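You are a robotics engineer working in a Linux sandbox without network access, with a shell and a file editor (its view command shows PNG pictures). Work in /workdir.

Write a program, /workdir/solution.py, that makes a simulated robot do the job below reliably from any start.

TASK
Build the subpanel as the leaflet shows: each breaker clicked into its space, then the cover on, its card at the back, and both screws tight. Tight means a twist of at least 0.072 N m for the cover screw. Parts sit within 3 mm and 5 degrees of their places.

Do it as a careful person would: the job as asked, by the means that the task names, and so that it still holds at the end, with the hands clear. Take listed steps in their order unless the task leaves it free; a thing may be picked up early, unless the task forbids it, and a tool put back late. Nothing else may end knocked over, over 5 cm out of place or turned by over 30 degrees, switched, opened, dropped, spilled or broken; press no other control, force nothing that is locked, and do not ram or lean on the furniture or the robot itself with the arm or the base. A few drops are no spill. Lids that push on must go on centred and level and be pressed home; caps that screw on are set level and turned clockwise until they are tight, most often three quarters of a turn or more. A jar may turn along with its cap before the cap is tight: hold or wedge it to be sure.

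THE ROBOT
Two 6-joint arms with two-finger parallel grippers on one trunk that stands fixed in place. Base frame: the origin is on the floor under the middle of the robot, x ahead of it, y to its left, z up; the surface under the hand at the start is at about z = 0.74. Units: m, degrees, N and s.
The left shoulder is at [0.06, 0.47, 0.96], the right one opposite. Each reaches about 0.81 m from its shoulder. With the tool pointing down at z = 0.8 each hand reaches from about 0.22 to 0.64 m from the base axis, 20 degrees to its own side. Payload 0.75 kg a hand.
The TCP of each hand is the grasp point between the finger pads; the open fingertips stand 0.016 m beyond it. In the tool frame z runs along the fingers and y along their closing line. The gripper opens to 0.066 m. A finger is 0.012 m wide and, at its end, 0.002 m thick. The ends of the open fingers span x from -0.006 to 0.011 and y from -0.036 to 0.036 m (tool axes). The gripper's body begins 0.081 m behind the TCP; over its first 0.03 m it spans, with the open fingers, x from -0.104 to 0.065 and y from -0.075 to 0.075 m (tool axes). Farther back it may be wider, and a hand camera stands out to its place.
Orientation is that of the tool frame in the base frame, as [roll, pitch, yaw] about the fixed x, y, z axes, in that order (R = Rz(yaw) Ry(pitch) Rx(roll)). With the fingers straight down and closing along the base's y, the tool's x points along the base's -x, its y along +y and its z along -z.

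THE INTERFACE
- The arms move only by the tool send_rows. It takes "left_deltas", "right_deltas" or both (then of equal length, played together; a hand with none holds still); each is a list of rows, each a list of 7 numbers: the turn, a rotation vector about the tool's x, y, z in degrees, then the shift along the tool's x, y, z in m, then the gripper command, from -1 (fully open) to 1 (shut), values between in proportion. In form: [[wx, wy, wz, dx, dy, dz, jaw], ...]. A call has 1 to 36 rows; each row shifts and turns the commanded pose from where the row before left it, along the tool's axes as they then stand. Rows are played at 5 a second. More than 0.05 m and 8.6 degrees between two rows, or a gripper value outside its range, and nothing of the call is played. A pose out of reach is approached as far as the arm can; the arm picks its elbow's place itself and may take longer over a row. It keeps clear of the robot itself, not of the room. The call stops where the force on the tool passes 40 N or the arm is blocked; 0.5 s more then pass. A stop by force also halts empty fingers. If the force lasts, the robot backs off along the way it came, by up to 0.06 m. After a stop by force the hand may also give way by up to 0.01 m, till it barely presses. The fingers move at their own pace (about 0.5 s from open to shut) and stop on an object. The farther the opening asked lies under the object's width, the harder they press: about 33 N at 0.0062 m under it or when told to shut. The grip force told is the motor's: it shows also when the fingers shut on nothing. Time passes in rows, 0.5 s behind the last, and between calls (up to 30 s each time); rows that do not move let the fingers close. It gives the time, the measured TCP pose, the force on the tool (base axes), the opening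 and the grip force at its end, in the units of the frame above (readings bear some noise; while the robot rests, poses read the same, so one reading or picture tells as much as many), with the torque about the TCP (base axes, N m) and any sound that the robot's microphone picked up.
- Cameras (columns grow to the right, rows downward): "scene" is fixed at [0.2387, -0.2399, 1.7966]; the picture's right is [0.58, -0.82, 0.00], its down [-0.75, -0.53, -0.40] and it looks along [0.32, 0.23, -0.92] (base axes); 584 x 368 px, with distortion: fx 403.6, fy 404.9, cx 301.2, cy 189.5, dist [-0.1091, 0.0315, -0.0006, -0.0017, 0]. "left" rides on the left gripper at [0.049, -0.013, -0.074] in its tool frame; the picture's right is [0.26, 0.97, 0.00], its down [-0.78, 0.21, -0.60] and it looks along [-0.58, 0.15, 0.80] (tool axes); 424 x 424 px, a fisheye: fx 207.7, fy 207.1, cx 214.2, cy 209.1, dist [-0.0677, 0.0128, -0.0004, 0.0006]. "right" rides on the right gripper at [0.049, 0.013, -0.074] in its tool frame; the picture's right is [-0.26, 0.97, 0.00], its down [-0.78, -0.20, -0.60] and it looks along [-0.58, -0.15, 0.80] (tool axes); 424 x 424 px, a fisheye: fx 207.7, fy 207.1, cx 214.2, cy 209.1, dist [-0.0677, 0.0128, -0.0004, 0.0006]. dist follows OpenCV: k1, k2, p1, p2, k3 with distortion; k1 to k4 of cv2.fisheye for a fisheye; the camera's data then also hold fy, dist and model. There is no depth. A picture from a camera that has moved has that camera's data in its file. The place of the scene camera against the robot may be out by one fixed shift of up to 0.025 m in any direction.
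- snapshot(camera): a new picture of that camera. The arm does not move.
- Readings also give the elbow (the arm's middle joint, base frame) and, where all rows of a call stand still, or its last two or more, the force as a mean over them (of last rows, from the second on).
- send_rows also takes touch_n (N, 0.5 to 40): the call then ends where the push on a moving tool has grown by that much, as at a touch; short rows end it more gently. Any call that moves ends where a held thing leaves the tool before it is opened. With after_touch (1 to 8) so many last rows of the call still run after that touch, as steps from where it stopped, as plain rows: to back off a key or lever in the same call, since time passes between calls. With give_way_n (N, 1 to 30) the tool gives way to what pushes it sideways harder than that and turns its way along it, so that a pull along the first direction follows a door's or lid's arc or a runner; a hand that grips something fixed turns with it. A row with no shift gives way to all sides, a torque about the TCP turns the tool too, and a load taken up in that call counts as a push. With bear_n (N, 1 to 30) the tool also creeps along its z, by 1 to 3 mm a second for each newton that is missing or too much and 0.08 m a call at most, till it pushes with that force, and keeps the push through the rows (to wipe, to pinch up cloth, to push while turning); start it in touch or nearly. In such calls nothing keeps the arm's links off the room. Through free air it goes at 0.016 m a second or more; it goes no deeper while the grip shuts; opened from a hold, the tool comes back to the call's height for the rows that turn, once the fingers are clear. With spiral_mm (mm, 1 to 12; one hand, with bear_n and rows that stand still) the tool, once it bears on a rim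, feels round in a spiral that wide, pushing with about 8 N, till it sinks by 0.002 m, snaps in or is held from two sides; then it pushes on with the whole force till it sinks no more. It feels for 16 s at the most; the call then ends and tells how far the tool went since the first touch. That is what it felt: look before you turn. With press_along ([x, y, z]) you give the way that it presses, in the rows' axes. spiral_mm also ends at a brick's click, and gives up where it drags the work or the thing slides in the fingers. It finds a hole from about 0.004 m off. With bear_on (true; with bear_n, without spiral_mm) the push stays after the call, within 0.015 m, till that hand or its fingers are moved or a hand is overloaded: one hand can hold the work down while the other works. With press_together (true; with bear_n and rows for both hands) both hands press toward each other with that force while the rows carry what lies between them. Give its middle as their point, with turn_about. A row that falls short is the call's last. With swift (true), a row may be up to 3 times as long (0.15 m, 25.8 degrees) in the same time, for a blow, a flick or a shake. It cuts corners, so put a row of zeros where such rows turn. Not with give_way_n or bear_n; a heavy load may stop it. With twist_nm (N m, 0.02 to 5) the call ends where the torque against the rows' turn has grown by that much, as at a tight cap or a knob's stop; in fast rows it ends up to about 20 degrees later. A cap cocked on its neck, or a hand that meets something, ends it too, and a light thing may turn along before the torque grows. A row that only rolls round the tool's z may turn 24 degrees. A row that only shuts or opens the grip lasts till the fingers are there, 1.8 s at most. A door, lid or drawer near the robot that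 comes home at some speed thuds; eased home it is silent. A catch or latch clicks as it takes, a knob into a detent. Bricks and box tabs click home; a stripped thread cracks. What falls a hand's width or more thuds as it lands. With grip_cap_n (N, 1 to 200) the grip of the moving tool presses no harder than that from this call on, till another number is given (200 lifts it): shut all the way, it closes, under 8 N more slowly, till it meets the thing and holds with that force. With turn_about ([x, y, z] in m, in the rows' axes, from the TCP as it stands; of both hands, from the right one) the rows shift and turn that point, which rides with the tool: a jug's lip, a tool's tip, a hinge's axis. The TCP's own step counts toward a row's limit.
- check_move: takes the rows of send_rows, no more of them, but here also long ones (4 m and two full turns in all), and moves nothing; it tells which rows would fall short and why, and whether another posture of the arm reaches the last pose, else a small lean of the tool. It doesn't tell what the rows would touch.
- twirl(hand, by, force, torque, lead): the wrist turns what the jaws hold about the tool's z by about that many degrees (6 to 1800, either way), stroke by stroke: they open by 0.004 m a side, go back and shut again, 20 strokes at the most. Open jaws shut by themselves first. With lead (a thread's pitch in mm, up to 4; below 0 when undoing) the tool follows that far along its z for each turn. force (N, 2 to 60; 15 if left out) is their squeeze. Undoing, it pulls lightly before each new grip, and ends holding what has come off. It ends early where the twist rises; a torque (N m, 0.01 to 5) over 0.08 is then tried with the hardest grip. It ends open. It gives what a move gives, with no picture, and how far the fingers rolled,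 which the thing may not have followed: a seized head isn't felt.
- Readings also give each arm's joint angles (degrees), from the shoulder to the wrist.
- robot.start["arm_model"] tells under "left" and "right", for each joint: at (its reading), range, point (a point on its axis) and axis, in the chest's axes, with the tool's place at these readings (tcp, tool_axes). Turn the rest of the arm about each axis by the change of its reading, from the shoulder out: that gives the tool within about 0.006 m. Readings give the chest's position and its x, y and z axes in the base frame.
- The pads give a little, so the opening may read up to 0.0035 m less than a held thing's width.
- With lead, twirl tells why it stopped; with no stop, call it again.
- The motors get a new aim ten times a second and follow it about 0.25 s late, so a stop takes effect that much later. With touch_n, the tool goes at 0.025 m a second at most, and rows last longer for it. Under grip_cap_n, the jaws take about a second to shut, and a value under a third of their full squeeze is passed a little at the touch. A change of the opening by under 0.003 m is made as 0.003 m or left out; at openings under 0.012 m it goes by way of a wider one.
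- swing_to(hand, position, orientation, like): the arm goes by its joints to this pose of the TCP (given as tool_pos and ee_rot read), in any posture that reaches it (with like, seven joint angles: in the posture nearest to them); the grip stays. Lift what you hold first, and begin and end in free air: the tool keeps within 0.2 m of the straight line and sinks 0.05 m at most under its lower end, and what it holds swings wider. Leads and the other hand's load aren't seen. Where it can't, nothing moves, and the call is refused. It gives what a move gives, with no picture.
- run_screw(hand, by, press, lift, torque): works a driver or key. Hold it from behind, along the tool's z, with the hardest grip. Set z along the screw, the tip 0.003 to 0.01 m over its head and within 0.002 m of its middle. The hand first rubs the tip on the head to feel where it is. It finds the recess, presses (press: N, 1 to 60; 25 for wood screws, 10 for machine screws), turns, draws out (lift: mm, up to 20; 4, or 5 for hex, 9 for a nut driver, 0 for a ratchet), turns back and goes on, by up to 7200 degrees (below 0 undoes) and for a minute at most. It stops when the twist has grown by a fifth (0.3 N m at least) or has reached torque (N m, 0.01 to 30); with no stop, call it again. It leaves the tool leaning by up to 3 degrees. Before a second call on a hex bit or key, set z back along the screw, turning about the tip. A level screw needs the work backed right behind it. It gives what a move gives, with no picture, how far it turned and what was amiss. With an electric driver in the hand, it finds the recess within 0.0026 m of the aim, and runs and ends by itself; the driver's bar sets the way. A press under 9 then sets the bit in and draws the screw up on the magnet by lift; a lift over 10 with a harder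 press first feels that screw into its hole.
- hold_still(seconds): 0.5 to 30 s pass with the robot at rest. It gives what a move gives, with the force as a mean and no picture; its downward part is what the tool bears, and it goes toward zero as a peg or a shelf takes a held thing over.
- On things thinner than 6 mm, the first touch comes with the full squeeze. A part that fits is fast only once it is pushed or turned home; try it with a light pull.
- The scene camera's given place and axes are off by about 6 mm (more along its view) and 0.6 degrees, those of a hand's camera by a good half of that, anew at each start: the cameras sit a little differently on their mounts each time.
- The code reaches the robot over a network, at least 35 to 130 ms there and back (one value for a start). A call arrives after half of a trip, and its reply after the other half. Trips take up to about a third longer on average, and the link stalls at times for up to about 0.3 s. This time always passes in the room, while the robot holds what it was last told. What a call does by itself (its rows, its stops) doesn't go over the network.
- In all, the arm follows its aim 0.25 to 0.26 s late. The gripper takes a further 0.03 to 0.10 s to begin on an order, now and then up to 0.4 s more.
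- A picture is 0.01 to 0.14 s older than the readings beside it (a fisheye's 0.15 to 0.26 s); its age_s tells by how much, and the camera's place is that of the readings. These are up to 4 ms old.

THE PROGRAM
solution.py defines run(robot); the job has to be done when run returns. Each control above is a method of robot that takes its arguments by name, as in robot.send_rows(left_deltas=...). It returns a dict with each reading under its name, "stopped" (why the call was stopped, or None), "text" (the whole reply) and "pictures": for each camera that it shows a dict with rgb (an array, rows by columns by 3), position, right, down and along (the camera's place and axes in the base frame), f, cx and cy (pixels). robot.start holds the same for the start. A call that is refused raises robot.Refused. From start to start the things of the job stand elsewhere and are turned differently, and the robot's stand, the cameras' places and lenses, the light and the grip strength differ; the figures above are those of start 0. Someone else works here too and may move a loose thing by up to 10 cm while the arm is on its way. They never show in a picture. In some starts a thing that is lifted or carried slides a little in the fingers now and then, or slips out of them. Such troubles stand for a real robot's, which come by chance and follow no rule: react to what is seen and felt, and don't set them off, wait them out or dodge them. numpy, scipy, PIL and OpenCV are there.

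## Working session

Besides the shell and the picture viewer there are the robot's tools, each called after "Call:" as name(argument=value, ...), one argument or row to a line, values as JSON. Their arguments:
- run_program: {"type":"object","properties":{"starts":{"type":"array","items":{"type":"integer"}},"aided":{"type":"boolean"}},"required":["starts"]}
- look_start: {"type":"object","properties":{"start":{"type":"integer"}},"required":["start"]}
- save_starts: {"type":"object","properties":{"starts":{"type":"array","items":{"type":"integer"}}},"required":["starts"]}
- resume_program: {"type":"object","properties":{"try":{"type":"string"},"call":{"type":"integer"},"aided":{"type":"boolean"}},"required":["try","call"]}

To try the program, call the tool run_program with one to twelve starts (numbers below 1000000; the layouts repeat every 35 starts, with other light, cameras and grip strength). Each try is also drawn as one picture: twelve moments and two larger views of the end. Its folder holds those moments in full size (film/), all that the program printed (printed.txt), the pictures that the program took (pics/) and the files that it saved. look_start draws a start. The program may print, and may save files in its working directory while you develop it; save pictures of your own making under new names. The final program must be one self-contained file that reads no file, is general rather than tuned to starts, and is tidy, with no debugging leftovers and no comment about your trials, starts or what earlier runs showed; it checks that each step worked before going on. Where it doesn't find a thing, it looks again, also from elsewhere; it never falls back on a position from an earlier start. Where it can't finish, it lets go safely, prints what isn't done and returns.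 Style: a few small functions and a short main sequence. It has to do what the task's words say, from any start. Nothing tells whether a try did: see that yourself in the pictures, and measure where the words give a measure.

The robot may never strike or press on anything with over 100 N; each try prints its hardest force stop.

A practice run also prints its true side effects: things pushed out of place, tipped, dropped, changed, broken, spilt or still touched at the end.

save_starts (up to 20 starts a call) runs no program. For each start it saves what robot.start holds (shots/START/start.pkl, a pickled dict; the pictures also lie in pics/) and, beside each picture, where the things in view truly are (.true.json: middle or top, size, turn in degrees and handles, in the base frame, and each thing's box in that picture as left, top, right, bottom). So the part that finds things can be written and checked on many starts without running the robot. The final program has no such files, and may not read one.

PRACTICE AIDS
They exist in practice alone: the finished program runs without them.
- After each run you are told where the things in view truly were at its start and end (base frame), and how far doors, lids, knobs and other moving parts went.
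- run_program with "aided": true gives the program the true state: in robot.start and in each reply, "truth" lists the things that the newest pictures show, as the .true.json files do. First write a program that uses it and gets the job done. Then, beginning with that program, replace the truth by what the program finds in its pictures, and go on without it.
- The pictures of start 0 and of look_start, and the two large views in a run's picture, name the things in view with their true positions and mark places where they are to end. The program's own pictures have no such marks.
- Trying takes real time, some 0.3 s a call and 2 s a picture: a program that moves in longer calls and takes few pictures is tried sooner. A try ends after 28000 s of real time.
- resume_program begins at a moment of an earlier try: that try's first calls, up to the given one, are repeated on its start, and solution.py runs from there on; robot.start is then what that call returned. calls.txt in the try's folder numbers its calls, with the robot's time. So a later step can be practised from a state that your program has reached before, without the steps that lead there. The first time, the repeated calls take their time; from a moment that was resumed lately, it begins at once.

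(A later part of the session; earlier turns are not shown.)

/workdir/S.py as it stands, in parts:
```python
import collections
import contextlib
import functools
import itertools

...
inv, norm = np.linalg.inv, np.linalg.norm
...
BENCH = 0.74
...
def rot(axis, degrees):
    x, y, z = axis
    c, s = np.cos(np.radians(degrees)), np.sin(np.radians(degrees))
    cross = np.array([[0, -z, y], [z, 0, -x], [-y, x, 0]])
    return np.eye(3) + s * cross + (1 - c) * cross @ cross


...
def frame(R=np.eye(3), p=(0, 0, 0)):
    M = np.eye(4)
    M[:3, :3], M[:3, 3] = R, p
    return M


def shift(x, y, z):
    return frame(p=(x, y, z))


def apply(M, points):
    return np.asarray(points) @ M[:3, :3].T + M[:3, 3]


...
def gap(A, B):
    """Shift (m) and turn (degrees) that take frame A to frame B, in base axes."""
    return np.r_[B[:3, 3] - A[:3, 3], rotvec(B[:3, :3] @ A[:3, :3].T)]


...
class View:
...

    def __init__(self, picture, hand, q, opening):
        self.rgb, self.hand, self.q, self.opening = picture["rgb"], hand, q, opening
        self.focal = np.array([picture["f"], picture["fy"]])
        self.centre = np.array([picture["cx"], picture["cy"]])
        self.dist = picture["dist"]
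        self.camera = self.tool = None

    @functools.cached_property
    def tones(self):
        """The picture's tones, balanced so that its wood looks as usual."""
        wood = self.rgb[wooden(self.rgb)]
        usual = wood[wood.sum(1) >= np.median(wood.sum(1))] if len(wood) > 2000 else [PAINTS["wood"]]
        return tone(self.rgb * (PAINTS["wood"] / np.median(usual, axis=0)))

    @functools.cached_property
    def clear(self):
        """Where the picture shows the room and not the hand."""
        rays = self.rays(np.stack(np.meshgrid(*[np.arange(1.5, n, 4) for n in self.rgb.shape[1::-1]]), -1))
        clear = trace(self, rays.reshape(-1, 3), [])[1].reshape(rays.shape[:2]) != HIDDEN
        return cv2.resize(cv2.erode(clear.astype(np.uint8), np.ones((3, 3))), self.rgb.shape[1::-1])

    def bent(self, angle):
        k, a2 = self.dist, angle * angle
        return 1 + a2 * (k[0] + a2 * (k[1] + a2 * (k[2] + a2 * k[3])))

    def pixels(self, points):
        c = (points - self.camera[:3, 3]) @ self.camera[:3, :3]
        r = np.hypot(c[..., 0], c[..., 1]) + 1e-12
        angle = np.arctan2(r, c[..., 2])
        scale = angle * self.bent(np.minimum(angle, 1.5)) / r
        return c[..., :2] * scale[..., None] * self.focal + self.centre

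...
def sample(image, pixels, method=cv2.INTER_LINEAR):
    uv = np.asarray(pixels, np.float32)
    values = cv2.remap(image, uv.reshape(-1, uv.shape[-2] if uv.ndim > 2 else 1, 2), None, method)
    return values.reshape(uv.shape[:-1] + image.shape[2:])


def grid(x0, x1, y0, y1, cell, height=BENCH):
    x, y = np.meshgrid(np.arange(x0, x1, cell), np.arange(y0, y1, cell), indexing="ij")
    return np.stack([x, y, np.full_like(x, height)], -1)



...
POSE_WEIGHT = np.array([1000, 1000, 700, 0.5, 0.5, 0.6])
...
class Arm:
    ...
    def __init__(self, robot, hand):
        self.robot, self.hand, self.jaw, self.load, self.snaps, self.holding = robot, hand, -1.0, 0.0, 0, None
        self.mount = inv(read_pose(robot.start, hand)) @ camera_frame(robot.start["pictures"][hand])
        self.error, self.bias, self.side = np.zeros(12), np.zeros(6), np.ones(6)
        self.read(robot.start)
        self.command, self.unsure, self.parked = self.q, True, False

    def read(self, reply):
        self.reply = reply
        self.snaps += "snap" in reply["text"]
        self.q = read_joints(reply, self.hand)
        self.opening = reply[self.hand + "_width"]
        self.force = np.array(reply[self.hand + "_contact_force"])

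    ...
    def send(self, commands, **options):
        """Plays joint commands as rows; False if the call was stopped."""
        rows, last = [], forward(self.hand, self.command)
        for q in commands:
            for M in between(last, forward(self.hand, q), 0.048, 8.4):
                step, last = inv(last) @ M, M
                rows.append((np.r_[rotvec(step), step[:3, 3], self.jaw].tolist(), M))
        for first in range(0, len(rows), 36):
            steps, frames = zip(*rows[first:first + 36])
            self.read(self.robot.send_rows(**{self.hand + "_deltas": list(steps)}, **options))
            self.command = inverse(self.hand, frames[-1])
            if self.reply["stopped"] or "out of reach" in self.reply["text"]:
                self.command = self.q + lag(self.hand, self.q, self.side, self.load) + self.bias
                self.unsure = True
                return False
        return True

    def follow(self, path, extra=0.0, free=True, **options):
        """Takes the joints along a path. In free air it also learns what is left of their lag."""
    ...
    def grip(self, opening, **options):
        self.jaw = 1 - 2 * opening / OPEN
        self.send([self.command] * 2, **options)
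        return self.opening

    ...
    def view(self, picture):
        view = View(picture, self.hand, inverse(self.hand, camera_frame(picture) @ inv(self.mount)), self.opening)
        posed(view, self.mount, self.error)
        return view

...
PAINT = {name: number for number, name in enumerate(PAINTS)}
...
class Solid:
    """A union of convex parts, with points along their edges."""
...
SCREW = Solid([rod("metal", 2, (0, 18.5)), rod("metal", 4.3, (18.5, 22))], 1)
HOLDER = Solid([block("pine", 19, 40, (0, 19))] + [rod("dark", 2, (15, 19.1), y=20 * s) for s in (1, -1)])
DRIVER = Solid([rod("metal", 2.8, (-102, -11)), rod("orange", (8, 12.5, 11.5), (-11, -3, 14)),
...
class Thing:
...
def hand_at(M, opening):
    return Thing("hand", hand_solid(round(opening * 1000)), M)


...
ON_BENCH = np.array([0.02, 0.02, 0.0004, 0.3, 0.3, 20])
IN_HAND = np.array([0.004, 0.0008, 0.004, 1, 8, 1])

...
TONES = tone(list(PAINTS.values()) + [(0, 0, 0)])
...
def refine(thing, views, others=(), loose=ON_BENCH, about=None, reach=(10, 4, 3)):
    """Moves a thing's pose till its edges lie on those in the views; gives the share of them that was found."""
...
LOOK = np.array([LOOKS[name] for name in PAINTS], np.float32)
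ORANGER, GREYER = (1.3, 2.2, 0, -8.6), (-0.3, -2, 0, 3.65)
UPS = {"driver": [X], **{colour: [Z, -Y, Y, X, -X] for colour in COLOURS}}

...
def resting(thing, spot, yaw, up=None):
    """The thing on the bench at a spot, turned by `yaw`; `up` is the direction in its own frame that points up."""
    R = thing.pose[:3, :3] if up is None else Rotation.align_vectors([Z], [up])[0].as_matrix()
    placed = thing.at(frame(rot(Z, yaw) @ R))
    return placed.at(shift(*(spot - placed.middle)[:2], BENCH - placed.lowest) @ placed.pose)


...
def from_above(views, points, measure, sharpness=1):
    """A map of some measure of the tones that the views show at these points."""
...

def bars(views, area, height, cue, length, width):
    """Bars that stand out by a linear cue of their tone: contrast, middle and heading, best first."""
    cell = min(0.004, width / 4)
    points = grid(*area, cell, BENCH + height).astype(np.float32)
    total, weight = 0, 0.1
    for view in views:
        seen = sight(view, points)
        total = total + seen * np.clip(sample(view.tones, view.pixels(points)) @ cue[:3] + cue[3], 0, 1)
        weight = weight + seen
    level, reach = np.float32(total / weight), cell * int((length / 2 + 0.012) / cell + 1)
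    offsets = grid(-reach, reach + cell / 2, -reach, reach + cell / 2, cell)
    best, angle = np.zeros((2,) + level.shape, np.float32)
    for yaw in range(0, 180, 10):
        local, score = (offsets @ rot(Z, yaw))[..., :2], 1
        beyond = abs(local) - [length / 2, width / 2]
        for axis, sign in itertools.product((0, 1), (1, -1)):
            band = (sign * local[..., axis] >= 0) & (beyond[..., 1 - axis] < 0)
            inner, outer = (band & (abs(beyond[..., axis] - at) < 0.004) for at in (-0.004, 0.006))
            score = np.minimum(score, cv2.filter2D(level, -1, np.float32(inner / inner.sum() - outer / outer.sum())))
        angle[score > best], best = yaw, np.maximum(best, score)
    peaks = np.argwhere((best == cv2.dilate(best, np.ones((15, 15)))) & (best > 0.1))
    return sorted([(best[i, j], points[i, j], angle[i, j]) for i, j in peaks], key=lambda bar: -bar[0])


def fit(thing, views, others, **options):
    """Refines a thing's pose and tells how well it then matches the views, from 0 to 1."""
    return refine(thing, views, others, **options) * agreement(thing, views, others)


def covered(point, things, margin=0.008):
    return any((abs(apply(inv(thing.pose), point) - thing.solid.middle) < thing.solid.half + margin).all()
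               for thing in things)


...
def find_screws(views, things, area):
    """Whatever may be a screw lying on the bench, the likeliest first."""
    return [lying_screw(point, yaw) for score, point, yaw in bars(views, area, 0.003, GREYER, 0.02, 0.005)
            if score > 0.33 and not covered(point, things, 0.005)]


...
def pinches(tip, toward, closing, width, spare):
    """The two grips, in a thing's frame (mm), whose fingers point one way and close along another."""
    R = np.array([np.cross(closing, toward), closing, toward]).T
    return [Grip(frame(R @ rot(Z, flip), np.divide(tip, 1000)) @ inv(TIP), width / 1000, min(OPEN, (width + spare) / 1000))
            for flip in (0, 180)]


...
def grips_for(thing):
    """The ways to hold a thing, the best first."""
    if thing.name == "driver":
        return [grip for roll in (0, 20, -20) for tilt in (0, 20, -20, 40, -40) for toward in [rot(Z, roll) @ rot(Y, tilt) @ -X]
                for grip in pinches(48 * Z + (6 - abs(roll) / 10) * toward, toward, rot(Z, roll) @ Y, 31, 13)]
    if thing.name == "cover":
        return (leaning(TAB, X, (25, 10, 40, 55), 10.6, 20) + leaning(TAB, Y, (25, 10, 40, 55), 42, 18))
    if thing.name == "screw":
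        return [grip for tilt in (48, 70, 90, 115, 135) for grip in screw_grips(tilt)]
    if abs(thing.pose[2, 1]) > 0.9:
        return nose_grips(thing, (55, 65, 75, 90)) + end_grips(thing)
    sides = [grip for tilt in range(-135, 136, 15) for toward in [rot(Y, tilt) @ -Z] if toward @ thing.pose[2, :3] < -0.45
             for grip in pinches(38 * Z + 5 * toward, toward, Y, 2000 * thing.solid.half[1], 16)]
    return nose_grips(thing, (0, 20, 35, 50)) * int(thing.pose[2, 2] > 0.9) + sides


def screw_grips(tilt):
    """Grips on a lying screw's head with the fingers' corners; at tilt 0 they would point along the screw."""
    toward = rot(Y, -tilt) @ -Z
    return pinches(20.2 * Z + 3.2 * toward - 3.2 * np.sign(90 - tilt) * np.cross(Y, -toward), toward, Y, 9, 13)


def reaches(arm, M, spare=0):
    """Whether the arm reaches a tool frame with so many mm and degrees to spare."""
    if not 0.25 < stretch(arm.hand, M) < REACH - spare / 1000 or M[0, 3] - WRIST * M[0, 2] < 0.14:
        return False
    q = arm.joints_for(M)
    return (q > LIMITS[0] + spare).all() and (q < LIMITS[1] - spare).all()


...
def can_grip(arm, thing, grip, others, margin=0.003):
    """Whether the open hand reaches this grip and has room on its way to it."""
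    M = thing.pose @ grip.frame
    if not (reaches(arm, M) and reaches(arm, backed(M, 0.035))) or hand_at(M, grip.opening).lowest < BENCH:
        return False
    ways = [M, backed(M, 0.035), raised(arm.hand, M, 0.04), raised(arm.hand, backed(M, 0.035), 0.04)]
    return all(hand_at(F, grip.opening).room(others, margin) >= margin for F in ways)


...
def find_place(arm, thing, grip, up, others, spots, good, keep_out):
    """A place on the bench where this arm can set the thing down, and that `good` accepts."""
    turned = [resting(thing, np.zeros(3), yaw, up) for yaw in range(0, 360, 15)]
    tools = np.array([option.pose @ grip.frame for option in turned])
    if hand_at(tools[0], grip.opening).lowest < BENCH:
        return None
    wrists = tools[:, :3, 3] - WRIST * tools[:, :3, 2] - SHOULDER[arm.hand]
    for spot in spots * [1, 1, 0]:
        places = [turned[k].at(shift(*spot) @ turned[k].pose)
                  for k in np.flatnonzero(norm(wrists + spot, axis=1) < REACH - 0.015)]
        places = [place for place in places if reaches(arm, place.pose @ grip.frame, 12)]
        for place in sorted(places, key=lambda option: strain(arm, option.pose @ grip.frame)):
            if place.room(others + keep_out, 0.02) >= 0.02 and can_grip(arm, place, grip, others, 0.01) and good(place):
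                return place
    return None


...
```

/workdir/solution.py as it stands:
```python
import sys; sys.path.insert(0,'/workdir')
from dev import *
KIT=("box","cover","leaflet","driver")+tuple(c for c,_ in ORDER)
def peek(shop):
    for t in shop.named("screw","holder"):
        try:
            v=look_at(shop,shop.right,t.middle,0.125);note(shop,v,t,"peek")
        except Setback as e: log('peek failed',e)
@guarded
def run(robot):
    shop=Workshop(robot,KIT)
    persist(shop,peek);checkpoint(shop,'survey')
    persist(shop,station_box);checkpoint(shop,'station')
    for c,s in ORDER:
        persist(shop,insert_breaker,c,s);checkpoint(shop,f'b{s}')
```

View /workdir/v/a.png

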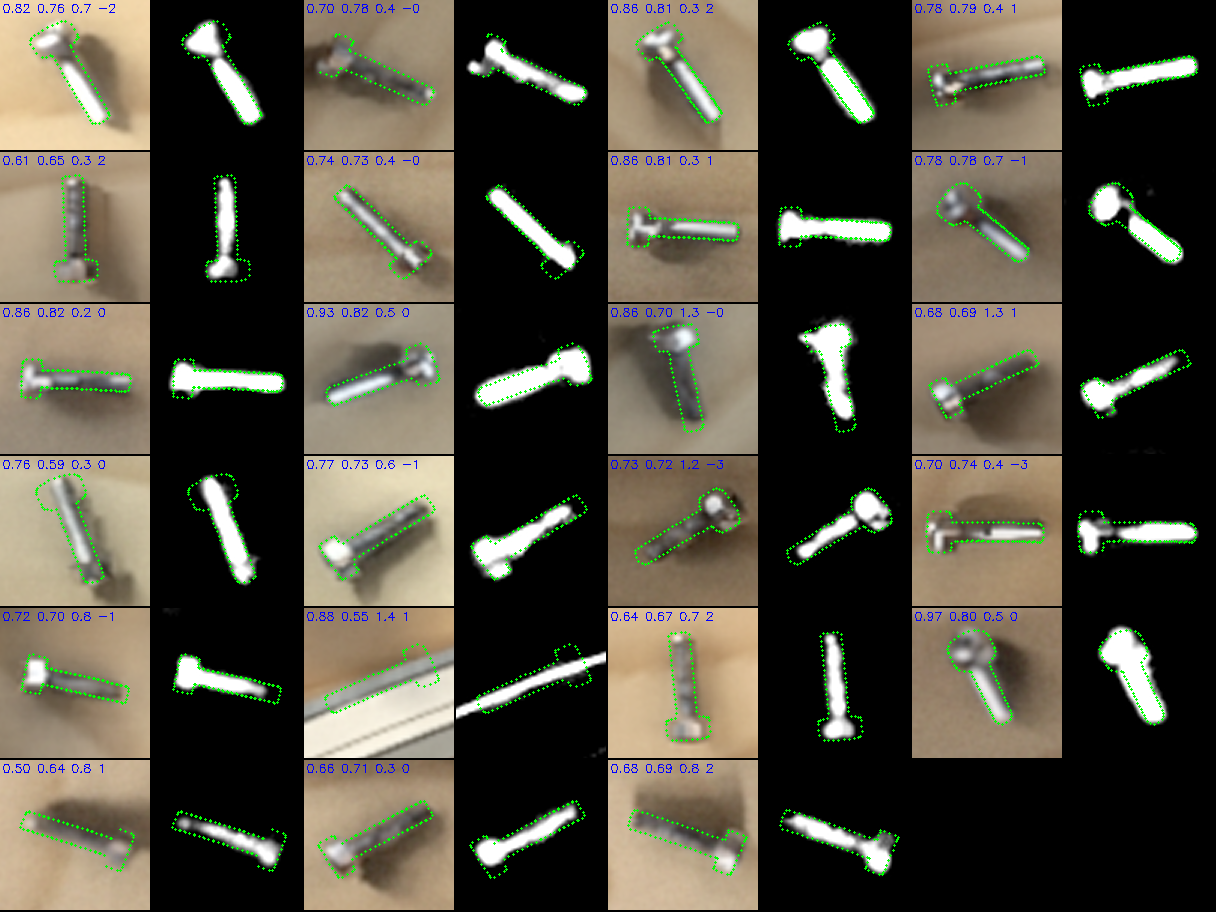

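```bash
cd /workdir; ls runs/025_start0 runs/021_start0 | head -40; cat ex.py | head -90
```

```text
runs/021_start0:
calls.txt
film
film.png
log.txt
pics
printed.txt
solution.py
views.pkl

runs/025_start0:
calls.txt
film
film.png
log.txt
pics
printed.txt
solution.py
"""experiment helpers"""
from S import *
import pickle
LOG=open('log.txt','w')
def log(*a): print(*a,file=LOG,flush=True)
np.set_printoptions(precision=4,suppress=True,linewidth=170)
V=[]
def arms(robot,s=0):
    L,R=Arm(robot,'left'),Arm(robot,'right')
    V0,m,err=pickle.load(open(f'/workdir/runs/006_start{s}/views.pkl','rb'))
    L.error,R.error=err['left'],err['right'];L.mount,R.mount=m['left'],m['right']
    return L,R
def go(a,M):
    q1=a.joints_for(M);n=int(abs(q1-a.q).max()/4)+1
    assert stretch(a.hand,M)<.603,stretch(a.hand,M)
    a.follow(np.linspace(a.q,q1,n+1)[1:])
def look(a,tag=''):
    v=a.look();v.tag=tag;V.append(v);pickle.dump(V,open('views.pkl','wb'));return v
def truth(robot,names,cam='scene'):
    for t in robot.snapshot(camera=cam).get('truth',[]):
        if any(n in t['name'] for n in names): log('  truth',t['name'],t['centre'],t['yaw'],t['tilt'])
def closeup(a,p,dist,le,si,ro,tag,zmin=.86):
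    M=pointing(a.hand,p,le,si,ro);C=M@a.mount
    d=unit(C[:3,2]-.5*C[:3,1]);M[:3,3]+=np.array(p)-d*dist-C[:3,3]
    q=inverse(a.hand,M)
    if stretch(a.hand,M)>.6 or M[2,3]<zmin or not 10<q[4]<120 or abs(q[5])>168: log('skip',tag,le,si,ro,stretch(a.hand,M),M[2,3],q);return
    go(a,shift(0,0,.02)@M if stretch(a.hand,shift(0,0,.02)@M)<.6 else M);a.line(M);look(a,tag)
TIP=shift(.003,0,.0165)
up=lambda M,h:shift(0,0,h)@M
def lying(x,y,yaw,side,w): return frame(rot(Z,yaw+90*side)@rot(X,90*side),[x,y,BENCH+w/2])@shift(0,0,-.04)
def nose(tilt,flip,tip):
    return frame(rot(X,tilt)@rot(Z,90*flip)@DOWN,tip)@inv(TIP)
MM=np.array([1000,1000,1000,1,1,1])
def tell(a,M=None,tag=''):
    r=a.reply;t=r['text'];ex=[l for l in t.split('\n') if not l.startswith(('left_','right_','chest','t:','left joints','right joints'))]
    log(tag,'t',r['t'],None if M is None else (gap(M,a.tool)*MM).round(1),'F',a.force,'w',a.opening,r['stopped'] or '',ex or '')
def inhand(a,th,G,others,tag):
    v=look(a,tag);th.pose=v.tool@inv(G);p0=th.pose;f=refine(th,[v],others,IN_HAND,v.tool@TIP)
    log(tag,'inhand',round(f,2),(gap(inv(v.tool)@p0,inv(v.tool)@th.pose)*MM).round(1));v.things=[th.at(th.pose)]+[o.at(o.pose) for o in others]
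    return inv(th.pose)@v.tool,v
def seen(a,th,others,tag,**k):
    v=look(a,tag);p0=th.pose;f=refine(th,[v],others,**k);log(tag,'seen',th.name,round(f,2),(gap(p0,th.pose)*MM).round(1));v.things=[th.at(th.pose)]+[o.at(o.pose) for o in others]
def save(): pickle.dump(V,open('views.pkl','wb'))
def tab_grips(along,across):
    return [pinch((-49.6,0,14.5),a,t,42,18) for t in either_way(along) for a in (90,270)]+[pinch((-49.6,0,14.5),a,t,10.6,20) for t in either_way(across) for a in (0,180)]
def travel(a,M,load,things): a.follow(route(a,M,load,things))
def take(a,th,grip,others,tag,loose=ON_BENCH,sink=0):
    a.grip(grip.opening);travel(a,backed(th.pose@grip.frame,.04),[],others);seen(a,th,others,tag,loose=loose)
    M=backed(th.pose@grip.frame,.015);a.line(M);a.settle(M);seen(a,th,others,tag,loose=loose)
    M=up(th.pose@grip.frame,-sink);a.line(M,free=not sink)
    if not sink: a.settle(M)
    tell(a,M,tag+' at');look(a,tag+' at');a.grip(0);tell(a,M,tag+' shut')
def resumed(robot):
    robot.start.setdefault('pictures',{})
    for h in HANDS:
        if h not in robot.start['pictures']: robot.start['pictures'][h]=robot.snapshot(camera=h)['pictures'][h]
    L,R=arms(robot);L.sync();R.sync();return L,R
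def lying_screw(x,y,head): return frame(rot(Z,head)@rot(Y,82),[x,y,BENCH+.0044])@shift(0,0,-.0202)
def resumed(robot,jl=-1,jr=-1,load=0):
    robot.start.setdefault('pictures',{})
    for h in HANDS:
        if h not in robot.start['pictures']: robot.start['pictures'][h]=robot.snapshot(camera=h)['pictures'][h]
    L,R=arms(robot);L.jaw,R.jaw,L.load=jl,jr,load;L.sync();R.sync();return L,R
def bear(a,n,rows=6,**k):
    a.take(a.robot.send_rows(**{a.hand+'_deltas':[[0]*6+[a.jaw]]*rows},bear_n=n,press_along=(-a.tool[2,:3]).tolist(),**k))
def screw_grip(a,flip):
    s,c=np.sin(np.radians(a)),np.cos(np.radians(a));z,back=np.array([s,0,-c]),np.array([c,0,s])
    return Grip(frame(np.array([np.cross(flip*Y,z),flip*Y,z]).T,(20.2*Z+3.2*z-3.2*back)/1000)@inv(TIP),.009,.022)
```

```bash
cd /workdir; cat runs/025_start0/solution.py; cut -c1-170 runs/025_start0/log.txt | head -50; for r in 022 023; do ls -d runs/$r*; done; cat runs/023_start0/solution.py | head -60
```

```text
import sys; sys.path.insert(0,'/workdir')
from ex import *
def run(robot):
    L,R=resumed(robot,-1,1,0)
    W=pickle.load(open('/workdir/runs/020_start0/views.pkl','rb'));v=[v for v in W if v.tag=='over2'][0];G=inv(v.things[0].pose)@v.tool
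    cover=[t for t in v.things if t.name=='cover'][0]
    T=frame(frame(rot(Z,heading(v.things[0].pose[:3,0])))[:3,:3],apply(cover.pose,[0,-.122,.0115])+[-.0012,0,0])
    u=unit((T@G)[:3,2]*[1,1,0]);w=np.cross(Z,u);log(u,w)
    def tip(): p=(R.tool@inv(G))[:3,3]-T[:3,3];return (np.array([p@u,p@w,p[2]])*1000).round(1)
    def rest(): R.send([R.command]*3)
    for s in (-5,0,.5,-.5,1,-1,1.5,-1.5,.25,-.25,.75,-.75,2,-2,0,0):
        M=shift(*(u*s/1000))@T@G
        R.line(up(M,.004),.002,free=False);R.line(up(M,.002),.002);rest();R.settle(up(M,.002),.4,4);a=tip()
        R.line(up(M,-.002),.001,free=False);b=tip();f=R.force[2]
        if b[2]<-1.2: R.line(up(M,-.004),.001,free=False)
        c=tip();f2=R.force[2];q=R.command
        R.send([q+[0,0,0,0,0,d] for d in 4*np.sin(np.radians(np.arange(20,361,20)))]+[q]);d=tip()
        if d[2]<-3: R.line(up(M,-.007),.001,free=False)
        log(s,a,b,f,c,f2,'swept',d,R.force[2],'end',tip(),[(t['centre'],t['tilt']) for t in robot.snapshot(camera='right')['truth'] if t['name']=='cover screw' and t['centre'][0]<.4])
        R.line(up(R.tool,.003-tip()[2]/1000),.002,free=False)
[-0.6797  0.7335 -0.    ] [-0.7335 -0.6797  0.    ]
-5 [-4.2 -0.   1.8] [-4.6 -1.7  0.2] 8.8 [-4.6 -1.7  0.2] 8.8 swept [-5.5 -4.2  0.4] 7.3 end [-5.5 -4.2  0.4] [([0.302, -0.216, 0.827], 3)]
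0 [-0.1 -0.2  1.8] [ 0.4  0.7 -1.9] 6.6 [ 0.6  0.  -1.6] 10.7 swept [ 1.  -2.7 -1.9] 7.8 end [ 1.  -2.7 -1.9] [([0.296, -0.213, 0.825], 6)]
0.5 [ 0.1 -0.6  2.7] [ 1.2 -0.2 -1.9] 4.6 [ 1.2 -0.6 -1.9] 11.9 swept [ 1.4  0.2 -6. ] 3.3 end [ 0.2  0.  -8.3] [([0.294, -0.214, 0.819], 10)]
-0.5 [-0.8  1.2  2. ] [-1.   0.  -1.5] 1.2 [-0.7  0.4 -4.4] 2.7 swept [-0.3  0.6 -6.2] 3.3 end [-0.4  0.1 -7.6] [([0.294, -0.214, 0.819], 10)]
1 [ 0.9 -0.6  2.2] [ 0.4 -0.1 -0.3] 10.6 [ 0.4 -0.1 -0.3] 10.6 swept [ 0.  -1.1 -0.8] 5.9 end [ 0.  -1.1 -0.8] [([0.295, -0.213, 0.827], 11)]
-1 [ 0.3 -0.9  1.9] [-0.8 -0.1 -1. ] 13.5 [-0.8 -0.1 -1. ] 13.5 swept [-0.8  0.3 -4.1] 2.7 end [-0.5  0.  -8.3] [([0.295, -0.214, 0.819], 11)]
1.5 [ 2.2 -0.4  2.9] [ 1.5  0.2 -0.8] 6.4 [ 1.5  0.2 -0.8] 6.4 swept [ 1.1 -0.8 -0.9] 7.6 end [ 1.1 -0.8 -0.9] [([0.294, -0.212, 0.827], 11)]
-1.5 [-2.1  0.9  2.4] [-1.5  0.9 -2.5] 3.7 [-0.7  0.  -5.2] 1.5 swept [-1.  -0.4 -6.7] 2.8 end [-0.7 -0.1 -7.2] [([0.295, -0.214, 0.82], 12)]
0.25 [-0.9  0.3  1.6] [-1.1  0.3 -3.6] 1.2 [-0.4 -0.1 -6.2] 2.7 swept [ 0.1  0.3 -6.9] 2.1 end [-0.   0.4 -8.1] [([0.294, -0.214, 0.82], 10)]
-0.25 [-1.7  0.5  1.4] [-0.3  0.7 -3.1] 2.4 [-0.3  0.6 -5.4] 2.7 swept [-0.2  0.8 -6.5] 1.9 end [-0.   0.5 -8.3] [([0.294, -0.214, 0.819], 10)]
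0.75 [0.3 0.1 2.7] [-0.1  1.3 -2.9] 2.3 [ 0.3  0.6 -3.9] 3.8 swept [ 0.3 -0.1 -5.1] 2.8 end [ 0.3  0.2 -7.5] [([0.294, -0.214, 0.82], 8)]
-0.75 [-0.9 -0.8  2.2] [-1.6  0.5 -2.3] 4.0 [-1.5  0.2 -2.4] 5.0 swept [-1.  -2.1 -2.8] 7.6 end [-1.  -2.1 -2.8] [([0.296, -0.213, 0.825], 8)]
2 [1.6 0.  2.4] [ 0.9 -0.1 -2. ] 1.5 [ 1.4  0.  -3.7] 5.3 swept [ 1.5  0.5 -6.2] 1.3 end [ 1.3  0.3 -7.5] [([0.294, -0.213, 0.82], 5)]
-2 [-2.5  0.1  2.5] [-1.6  0.3 -2.7] 4.6 [-1.5  0.2 -2.7] 7.2 swept [-0.9 -0.7 -2.6] 7.4 end [-0.9 -0.7 -2.6] [([0.296, -0.215, 0.825], 6)]
0 [0.9 0.4 2.3] [-0.3  1.2 -2.7] 3.1 [ 0.8 -0.2 -5.2] 1.8 swept [ 1.1 -0.5 -6.2] 3.7 end [ 1.3  0.3 -7.5] [([0.294, -0.214, 0.82], 6)]
0 [-0.   1.1  0.2] [ 0.5  1.3 -3. ] 2.2 [ 0.5 -0.2 -4.6] 2.7 swept [ 0.2 -0.6 -5.7] 2.7 end [ 0.5  0.2 -8.1] [([0.294, -0.214, 0.82], 8)]
runs/022_start0
runs/023_start0
import sys; sys.path.insert(0,'/workdir')
from ex import *
def run(robot):
    r=robot.start
    def scr():
        for t in robot.snapshot(camera='right').get('truth',[]):
            if t['name']=='cover screw' and t['centre'][0]<.4: return t['centre'],t['yaw']
    def rows(rs,tag):
        r=robot.send_rows(right_deltas=rs);q=read_joints(r,'right')
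        log(tag,'q6 %.1f'%q[5],'Tz',r['right_torque'][2],'F',r['right_contact_force'],'w',r['right_width'],r['right_grip_force'],r['right_tool_pos'],scr(),[l for l in r['text'].split('\n') if 'heard' in l or 'stopped' in l] or '')
    op=1-2*.016/.066
    for k in range(4):
        rows([[0,0,-20,0,0,0,op]]*4+[[0]*6+[op]]*2,'back')
        rows([[0]*6+[1]]*3,'shut')
        for i in range(8): rows([[0,0,5,0,0,0,1]]*2+[[0]*6+[1]]*3,' turn')
        rows([[0]*6+[op]]*3,'open')
```

```bash
cd /workdir; cut -c1-150 runs/023_start0/log.txt | sed -E 's/ +/ /g' | head -48; tail -22 runs/022_start0/solution.py; cut -c1-230 runs/022_start0/log.txt | head -14
```

```text
back q6 -122.1 Tz 0.0 F [-1.7, -2.6, 0.2] w 0.0148 0.0 [0.2927, -0.2189, 0.8325] ([0.29, -0.214, 0.809], -57.0) 
shut q6 -122.7 Tz 0.01 F [-0.6, 0.5, -0.3] w 0.0072 32.9 [0.2927, -0.2182, 0.8324] ([0.29, -0.214, 0.809], -57.0) 
 turn q6 -113.7 Tz 0.07 F [1.0, 1.9, 1.9] w 0.0072 32.7 [0.2927, -0.2183, 0.8324] ([0.29, -0.214, 0.809], -57.0) 
 turn q6 -102.7 Tz -0.02 F [1.7, 1.6, 2.2] w 0.0076 32.9 [0.2929, -0.2184, 0.8324] ([0.29, -0.214, 0.809], -57.0) 
 turn q6 -93.3 Tz 0.09 F [-0.8, -1.0, 0.0] w 0.0072 33.0 [0.2929, -0.2185, 0.8324] ([0.29, -0.214, 0.809], -57.0) 
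 turn q6 -83.7 Tz 0.1 F [-1.6, -3.0, 1.1] w 0.0076 32.8 [0.2931, -0.2187, 0.8324] ([0.29, -0.214, 0.809], -57.0) 
 turn q6 -73.2 Tz 0.14 F [-1.2, -2.4, 0.0] w 0.0079 33.0 [0.2932, -0.2188, 0.8325] ([0.29, -0.214, 0.809], -57.0) 
 turn q6 -63.1 Tz 0.03 F [-1.6, -1.8, -0.9] w 0.0076 32.9 [0.293, -0.2187, 0.8325] ([0.29, -0.214, 0.809], -57.0) 
 turn q6 -52.9 Tz -0.01 F [-2.0, -2.1, -0.6] w 0.0072 33.5 [0.2929, -0.2185, 0.8325] ([0.29, -0.214, 0.809], -57.0) 
 turn q6 -43.3 Tz 0.14 F [-1.1, 0.1, -0.4] w 0.0076 32.6 [0.2928, -0.2184, 0.8325] ([0.29, -0.214, 0.809], -57.0) 
open q6 -43.2 Tz 0.05 F [-0.3, -0.5, -0.5] w 0.0155 0.0 [0.2925, -0.2181, 0.8325] ([0.29, -0.214, 0.809], -57.0) 
back q6 -123.0 Tz 0.04 F [0.5, 1.0, 0.3] w 0.0155 0.2 [0.293, -0.2182, 0.8325] ([0.29, -0.214, 0.809], -57.0) 
shut q6 -122.8 Tz -0.01 F [0.7, 2.6, 3.0] w 0.0072 32.8 [0.293, -0.2184, 0.8325] ([0.29, -0.214, 0.809], -57.0) 
 turn q6 -112.8 Tz 0.02 F [0.6, -0.2, 0.2] w 0.0072 32.9 [0.293, -0.2185, 0.8325] ([0.29, -0.214, 0.809], -57.0) 
 turn q6 -103.4 Tz 0.08 F [-1.0, -1.4, 0.7] w 0.0076 32.9 [0.2931, -0.2186, 0.8325] ([0.29, -0.214, 0.809], -57.0) 
 turn q6 -93.5 Tz 0.11 F [1.3, 0.0, 1.4] w 0.0072 33.6 [0.2933, -0.2189, 0.8324] ([0.29, -0.214, 0.809], -58.0) 
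 turn q6 -82.8 Tz 0.07 F [1.8, -0.5, 3.5] w 0.0076 32.9 [0.2935, -0.2192, 0.8322] ([0.29, -0.214, 0.809], -58.0) 
 turn q6 -73.2 Tz 0.07 F [-1.1, -2.4, 2.8] w 0.0076 32.6 [0.2941, -0.2197, 0.8324] ([0.29, -0.214, 0.809], -58.0) 
 turn q6 -63.0 Tz 0.05 F [1.2, -1.6, 5.1] w 0.0068 33.0 [0.2942, -0.2202, 0.8323] ([0.29, -0.214, 0.809], -58.0) 
 turn q6 -53.1 Tz -0.01 F [0.0, -3.3, 7.9] w 0.0065 32.6 [0.2939, -0.221, 0.8322] ([0.29, -0.214, 0.809], -58.0) 
 turn q6 -42.8 Tz 0.0 F [-0.8, -6.3, 7.0] w 0.0065 32.9 [0.2935, -0.2215, 0.832] ([0.29, -0.214, 0.809], -58.0) 
open q6 -42.5 Tz -0.01 F [1.0, 0.5, 0.7] w 0.0162 0.1 [0.2937, -0.2219, 0.832] ([0.29, -0.214, 0.809], -58.0) 
back q6 -122.7 Tz 0.0 F [0.0, -0.3, 0.3] w 0.0162 0.0 [0.2923, -0.2187, 0.8322] ([0.29, -0.214, 0.809], -58.0) 
shut q6 -122.5 Tz 0.0 F [-1.5, -0.4, 0.0] w 0.0072 32.9 [0.2923, -0.2183, 0.8322] ([0.29, -0.215, 0.809], -58.0) 
 turn q6 -113.5 Tz 0.13 F [-0.9, 0.0, 0.3] w 0.0072 33.0 [0.2924, -0.2182, 0.8322] ([0.29, -0.215, 0.809], -58.0) 
 turn q6 -102.8 Tz -0.01 F [-1.2, -0.4, 0.4] w 0.0076 33.3 [0.2924, -0.2182, 0.8323] ([0.29, -0.215, 0.809], -58.0) 
 turn q6 -93.1 Tz 0.02 F [-1.7, 0.4, -0.1] w 0.0072 33.2 [0.2925, -0.2182, 0.8323] ([0.29, -0.215, 0.809], -58.0) 
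 turn q6 -83.4 Tz 0.1 F [0.9, 1.0, 0.6] w 0.0076 33.0 [0.2927, -0.2183, 0.8323] ([0.29, -0.215, 0.809], -58.0) 
 turn q6 -73.2 Tz 0.11 F [1.0, 0.9, 0.7] w 0.0079 32.6 [0.2928, -0.2184, 0.8323] ([0.29, -0.215, 0.809], -58.0) 
 turn q6 -63.7 Tz 0.16 F [-1.0, -0.5, 0.4] w 0.0076 33.2 [0.2928, -0.2184, 0.8323] ([0.29, -0.215, 0.809], -58.0) 
 turn q6 -53.5 Tz 0.06 F [-0.9, -0.5, 0.7] w 0.0072 33.3 [0.2927, -0.2184, 0.8323] ([0.29, -0.215, 0.809], -58.0) 
 turn q6 -43.3 Tz 0.06 F [-1.7, -1.4, 0.3] w 0.0076 32.8 [0.2928, -0.2184, 0.8323] ([0.29, -0.215, 0.809], -58.0) 
open q6 -43.1 Tz 0.04 F [-0.6, -0.2, 1.0] w 0.0155 0.1 [0.2923, -0.218, 0.8323] ([0.29, -0.215, 0.809], -58.0) 
back q6 -123.1 Tz 0.02 F [0.1, 0.8, 0.4] w 0.0155 0.1 [0.2926, -0.2182, 0.8324] ([0.29, -0.215, 0.809], -58.0) 
shut q6 -122.7 Tz 0.08 F [-2.0, -1.5, 0.0] w 0.0072 32.7 [0.2926, -0.2182, 0.8324] ([0.29, -0.215, 0.809], -58.0) 
 turn q6 -113.3 Tz 0.09 F [0.0, -0.4, 0.3] w 0.0072 32.7 [0.2927, -0.2182, 0.8324] ([0.29, -0.215, 0.809], -58.0) 
 turn q6 -103.3 Tz -0.01 F [0.7, 0.4, 1.8] w 0.0076 33.3 [0.2928, -0.2184, 0.8324] ([0.29, -0.215, 0.809], -58.0) 
 turn q6 -93.9 Tz 0.15 F [-1.9, -1.3, 0.3] w 0.0072 33.5 [0.293, -0.2186, 0.8323] ([0.29, -0.215, 0.809], -58.0) 
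 turn q6 -83.7 Tz 0.12 F [-0.8, -1.7, -0.5] w 0.0076 33.3 [0.2934, -0.2191, 0.8323] ([0.29, -0.214, 0.809], -59.0) 
 turn q6 -73.2 Tz -0.02 F [-0.2, -4.1, 9.4] w 0.0076 32.5 [0.2938, -0.22, 0.8324] ([0.29, -0.214, 0.809], -59.0) 
 turn q6 -63.5 Tz 0.1 F [1.7, -1.2, 6.1] w 0.0068 32.8 [0.2938, -0.2204, 0.8323] ([0.29, -0.214, 0.809], -59.0) 
 turn q6 -53.0 Tz -0.02 F [1.2, -1.7, 5.3] w 0.0065 33.4 [0.2936, -0.221, 0.8323] ([0.29, -0.214, 0.809], -59.0) 
 turn q6 -43.1 Tz 0.01 F [-1.6, -5.4, 5.3] w 0.0065 33.3 [0.2935, -0.2216, 0.8322] ([0.29, -0.214, 0.809], -59.0) 
open q6 -43.0 Tz 0.03 F [1.0, 0.0, 0.7] w 0.0166 0.1 [0.2935, -0.2219, 0.8322] ([0.29, -0.214, 0.809], -59.0) 
import sys; sys.path.insert(0,'/workdir')
from ex import *
def run(robot):
    L,R=resumed(robot,-1,-.4,0)
    for k in range(3):
        R.take(robot.hold_still(seconds=2));p=robot.snapshot(camera='right')['pictures']['right'];log('mount',gap(R.mount,inv(read_pose(R.reply,'right'))@camera_frame(p))*MM)
        R.line(up(R.tool,.015))
    box=Thing('box',BOX,frame(rot(Z,-2.2),[.302,-.0885,.74]));cover=Thing('cover',COVER,frame(rot(Z,-2.8),[.303,-.0891,.8045]));others=[box,cover]
    H=apply(cover.pose,[-.001,-.122,.0115]);R.grip(.02)
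    M=pointing('right',H+[0,0,.0165+.03],0,0,-60);travel(R,M,[],others);R.line(up(M,-.015));R.settle(up(M,-.015));seen(R,cover,[box],'over',loose=np.array([.002]*2+[.0005]+[.3]*3))
    H=apply(cover.pose,[-.001,-.122,.0115]);M=pointing('right',H+[0,0,.0165+.004],0,0,-60);R.line(M);R.settle(M,.5);tell(R,M,'at');look(R,'at')
    for k in range(4):
        R.take(robot.twirl(hand='right',by=1080,force=15,torque=.1,lead=.7));tell(R,M,'twirl');log(R.reply['right_torque'],R.q);look(R,'tw');truth(robot,['cover screw','panel cover'],'right')
    save()
mount [ 0.7737 -0.1185 -0.0995  0.1921  0.0323  0.0304]
mount [ 0.7044 -0.6088 -0.0657  0.1453 -0.0054 -0.0122]
mount [ 0.6059 -0.5499 -0.1643  0.0922  0.015  -0.0226]
over seen cover 0.8 [ 0.8 -0.   0.2 -0.1  0.  -0.2]
at t 730.0 [ 0.3 -0.2  0.9  0.6 -0.1  0.2] F [ 2.6  2.5 -1.9] w 0.0198  
twirl t 829.7 [   2.6   -1.7   -0.8    1.6    1.  -111.2] F [ 1.8  1.4 -0.1] w 0.0659 it turns too hard, or the strokes slip, at about 0.09 N m ['fingers rolled: 792.0', 'strokes: 8', 'stopped: it turns too hard, or the strokes sl
[0.05, 0.03, -0.08] [ 46.5772  13.032  119.6972  -0.4896  47.244   52.21  ]
  truth panel cover [0.3, -0.093, 0.821] -94.0 0
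  truth cover screw [0.291, -0.214, 0.812] 149.0 0
  truth cover screw holder [0.65, -0.43, 0.749] -90.0 0
twirl t 846.2 [  -4.3   -0.    -1.5    1.2    0.2 -115.9] F [ 0.6  2.  -0.8] w 0.0148 the twist at the wrist rose to the torque asked for ['fingers rolled: 65.0', 'strokes: 2', 'stopped: the twist at the wrist rose to the torque a
[-0.13, 0.07, -0.01] [ 47.9388  12.879  120.1019  -1.3383  47.4712  58.852 ]
  truth panel cover [0.3, -0.093, 0.821] -94.0 0
  truth cover screw [0.291, -0.214, 0.812] 85.0 0
```

```bash
cd /workdir; export OMP_NUM_THREADS=1; python3 - <<'E'
p='src/a_geom.py';s=open(p).read()
s=s.replace("import contextlib\n","import contextlib\nimport copy\n")
s=s.replace('''    def bent(self, angle):''','''    @functools.cached_property
    def metal(self):
        """How much less warm than the wood around it each pixel is, from 0 to 1."""
        rgb = cv2.GaussianBlur(self.rgb, (0, 0), 0.6).astype(np.float32)
        warmth = (rgb[..., 0] - rgb[..., 2]) / (rgb.sum(-1) + 10)
        usual = cv2.medianBlur(np.uint8(np.clip(warmth * 500, 10, 255)), 41) / 500
        return np.float32(np.clip((0.85 - warmth / usual) / 0.5, 0, 1))

    def bent(self, angle):''')
open(p,'w').write(s)

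p='src/f_find.py';s=open(p).read()
a=s.index('def bars(');b=s.index('def fit(')
s=s[:a]+s[b:]
s=s.replace("ORANGER, GREYER = (1.3, 2.2, 0, -8.6), (-0.3, -2, 0, 3.65)\n","")
a=s.index('def lying_screw')
s=s[:a]+'''def find_screws(views, things, area, cell=0.00125):
    """Whatever may be a screw, the likeliest first: grey bars on the bench and grey heads over the holder's holes."""
    def greyness(tones):
        return np.clip(3.65 - 0.3 * tones[..., :1] - 2 * tones[..., 1:2], 0, 1)
    points, offsets = grid(*area, cell, BENCH + 0.003), grid(*[-18 * cell, 18.5 * cell] * 2, cell)
    level = from_above(views, points, greyness)[..., 0]
    best, angle = np.zeros((2,) + level.shape, np.float32)
    for yaw in range(0, 180, 10):
        local, score = (offsets @ rot(Z, yaw))[..., :2], 1
        beyond = abs(local) - [0.01, 0.0025]
        for axis, sign in itertools.product((0, 1), (1, -1)):
            band = (sign * local[..., axis] >= 0) & (beyond[..., 1 - axis] < 0)
            inner, outer = (band & (abs(beyond[..., axis] - at) < 0.004) for at in (-0.004, 0.006))
            score = np.minimum(score, cv2.filter2D(level, -1, np.float32(inner / inner.sum() - outer / outer.sum())))
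        angle[score > best], best = yaw, np.maximum(best, score)
    found = [(best[i, j], resting(Thing("screw", SCREW, frame(rot(Y, 82))), points[i, j], angle[i, j]))
             for i, j in np.argwhere((best == cv2.dilate(best, np.ones((15, 15)))) & (best > 0.22))
             if not covered(points[i, j], things, 0.005)]
    for holder, side in itertools.product([thing for thing in things if thing.name == "holder"], (1, -1)):
        screw = Thing("screw", SCREW, holder.pose @ shift(0, 0.02 * side, 0.009))
        found.append((from_above(views, apply(screw.pose, SCREW.inner[40:]), greyness).mean() - 0.3, screw))
    return [screw for _, screw in sorted(found, key=lambda hit: -hit[0])]


def upright(thing):
    return thing.pose[2, 2] > 0.9


def in_metal(view):
    """A view that shows nothing but how metallic each pixel looks."""
    plain = copy.copy(view)
    plain.tones = TONES[PAINT["wood"]] + view.metal[..., None] * (TONES[PAINT["metal"]] - TONES[PAINT["wood"]])
    return plain


def fit_screw(screw, views, others, turns):
    """Moves a screw, turned by one of these angles, onto the metal in the views; tells how well it then matches."""
    def cover(pose, own, moves):
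        return np.mean([sample(view.metal, view.pixels(apply(pose, own) + moves)).mean(1) for view in views], axis=0)
    ends = [] if upright(screw) else [np.array([0.003 * Y, -0.003 * Y, 0 * Y]) + z * Z for z in (-0.006, 0.029)]
    for span, yaws in ((0.003 if upright(screw) else 0.008, turns), (0.0012, range(-8, 9, 2))):
        moves, best = grid(*[-span, 1.01 * span] * 2, span / 6, 0).reshape(-1, 1, 3), (-1, None)
        for yaw in yaws:
            pose = shift(*screw.middle) @ frame(rot(Z, yaw)) @ shift(*-screw.middle) @ screw.pose
            share = cover(pose, SCREW_FILL, moves) - 0.5 * sum(cover(pose, end, moves) for end in ends)
            best = max(best, (share.max(), shift(*moves[share.argmax(), 0]) @ pose), key=lambda hit: hit[0])
        screw.pose = best[1]
    refine(screw, [in_metal(view) for view in views], others, LYING, reach=(3, 2))
    return best[0]
'''
open(p,'w').write(s)

p='src/d_shapes.py';s=open(p).read()
s=s.replace('''HOLDER = Solid(''','''SCREW_FILL = np.array([point for point in itertools.product(np.arange(-3.5, 4), np.arange(-3.5, 4), np.arange(1, 22, 2))
                       if np.hypot(*point[:2]) < (4.3 if point[2] > 18.5 else 2)]) / 1000
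HOLDER = Solid(''')
open(p,'w').write(s)
p='src/e_fit.py';s=open(p).read()
s=s.replace("IN_HAND =","LYING = np.array([0.003, 0.003, 1e-5, 0.01, 0.01, 10])\nIN_HAND =")
open(p,'w').write(s)

p='src/g_plan.py';s=open(p).read()
s=s.replace('''    if thing.name == "screw":
        return [grip for tilt in (48, 70, 90, 115, 135) for grip in screw_grips(tilt)]''','''    if thing.name == "screw" and upright(thing):
        return [grip for yaw in range(0, 360, 20) for grip in screw_grips(48, yaw)]
    if thing.name == "screw":
        return [grip for tilt in (48, 70, 90, 115, 135) for grip in screw_grips(tilt)]''')
a=s.index('def screw_grips');b=s.index('def reaches')
s=s[:a]+'''def screw_grips(tilt, yaw=0):
    """Grips on a screw's head with the fingers' corners; at tilt 0 they would point along the screw."""
    toward, closing = rot(Z, yaw) @ rot(Y, -tilt) @ -Z, rot(Z, yaw) @ Y
    return pinches(20.2 * Z + 3.2 * toward + 3.2 * np.sign(90 - tilt) * np.cross(closing, toward), toward, closing, 7.9, 14)


'''+s[b:]
s=s.replace('''        return False
    ways = [M, backed''','''        return False
    if any(norm(gap(M, F) * POSE_WEIGHT) < 10 for F in arm.blocked):
        return False
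    ways = [M, backed''')
s=s.replace("hand_at(M, grip.opening).lowest < BENCH:","hand_at(M, grip.opening).lowest < BENCH - 0.001:")
s=s.replace("hand_at(tools[0], grip.opening).lowest < BENCH:","hand_at(tools[0], grip.opening).lowest < BENCH - 0.001:")
open(p,'w').write(s)

p='src/b_arm.py';s=open(p).read()
s=s.replace("self.command, self.unsure, self.parked = self.q, True, False","self.command, self.unsure, self.parked, self.blocked = self.q, True, False, []")
open(p,'w').write(s)
E
python3 build.py; python3 - <<'E'
from S import *
np.set_printoptions(precision=3,suppress=True)
sc=resting(Thing("screw", SCREW, frame(rot(Y, 82))),np.array([.5,-.4,0]),180)
print(sc.pose, len(SCREW_FILL))
for t in (48,70,90,115,135):
  for g in screw_grips(t):
    M=sc.pose@g.frame;print(t,'lowest',round((hand_at(M,g.opening).lowest-BENCH)*1e3,1),'screw dir in tool',-g.frame[2,:3],'head',apply(inv(g.frame),[0,0,.0202])*1e3)
E
```

```text
[[-0.139 -0.    -0.99   0.511]
 [ 0.    -1.     0.    -0.4  ]
 [-0.99   0.     0.139  0.742]
 [ 0.     0.     0.     1.   ]] 212
48 lowest 0.6 screw dir in tool [ 0.743 -0.     0.669] head [-0.2  0.  13.3]
48 lowest 0.6 screw dir in tool [-0.743 -0.     0.669] head [ 6.2  0.  13.3]
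70 lowest 1.1 screw dir in tool [ 0.94  -0.     0.342] head [-0.2  0.  13.3]
70 lowest 1.1 screw dir in tool [-0.94  -0.     0.342] head [ 6.2  0.  13.3]
90 lowest 0.8 screw dir in tool [ 1. -0.  0.] head [ 3.   0.  13.3]
90 lowest 0.8 screw dir in tool [-1. -0.  0.] head [ 3.   0.  13.3]
115 lowest 0.6 screw dir in tool [ 0.906 -0.    -0.423] head [ 6.2  0.  13.3]
115 lowest 0.6 screw dir in tool [-0.906 -0.    -0.423] head [-0.2 -0.  13.3]
135 lowest 0.6 screw dir in tool [ 0.707 -0.    -0.707] head [ 6.2  0.  13.3]
135 lowest -13.8 screw dir in tool [-0.707 -0.    -0.707] head [-0.2 -0.  13.3]
```

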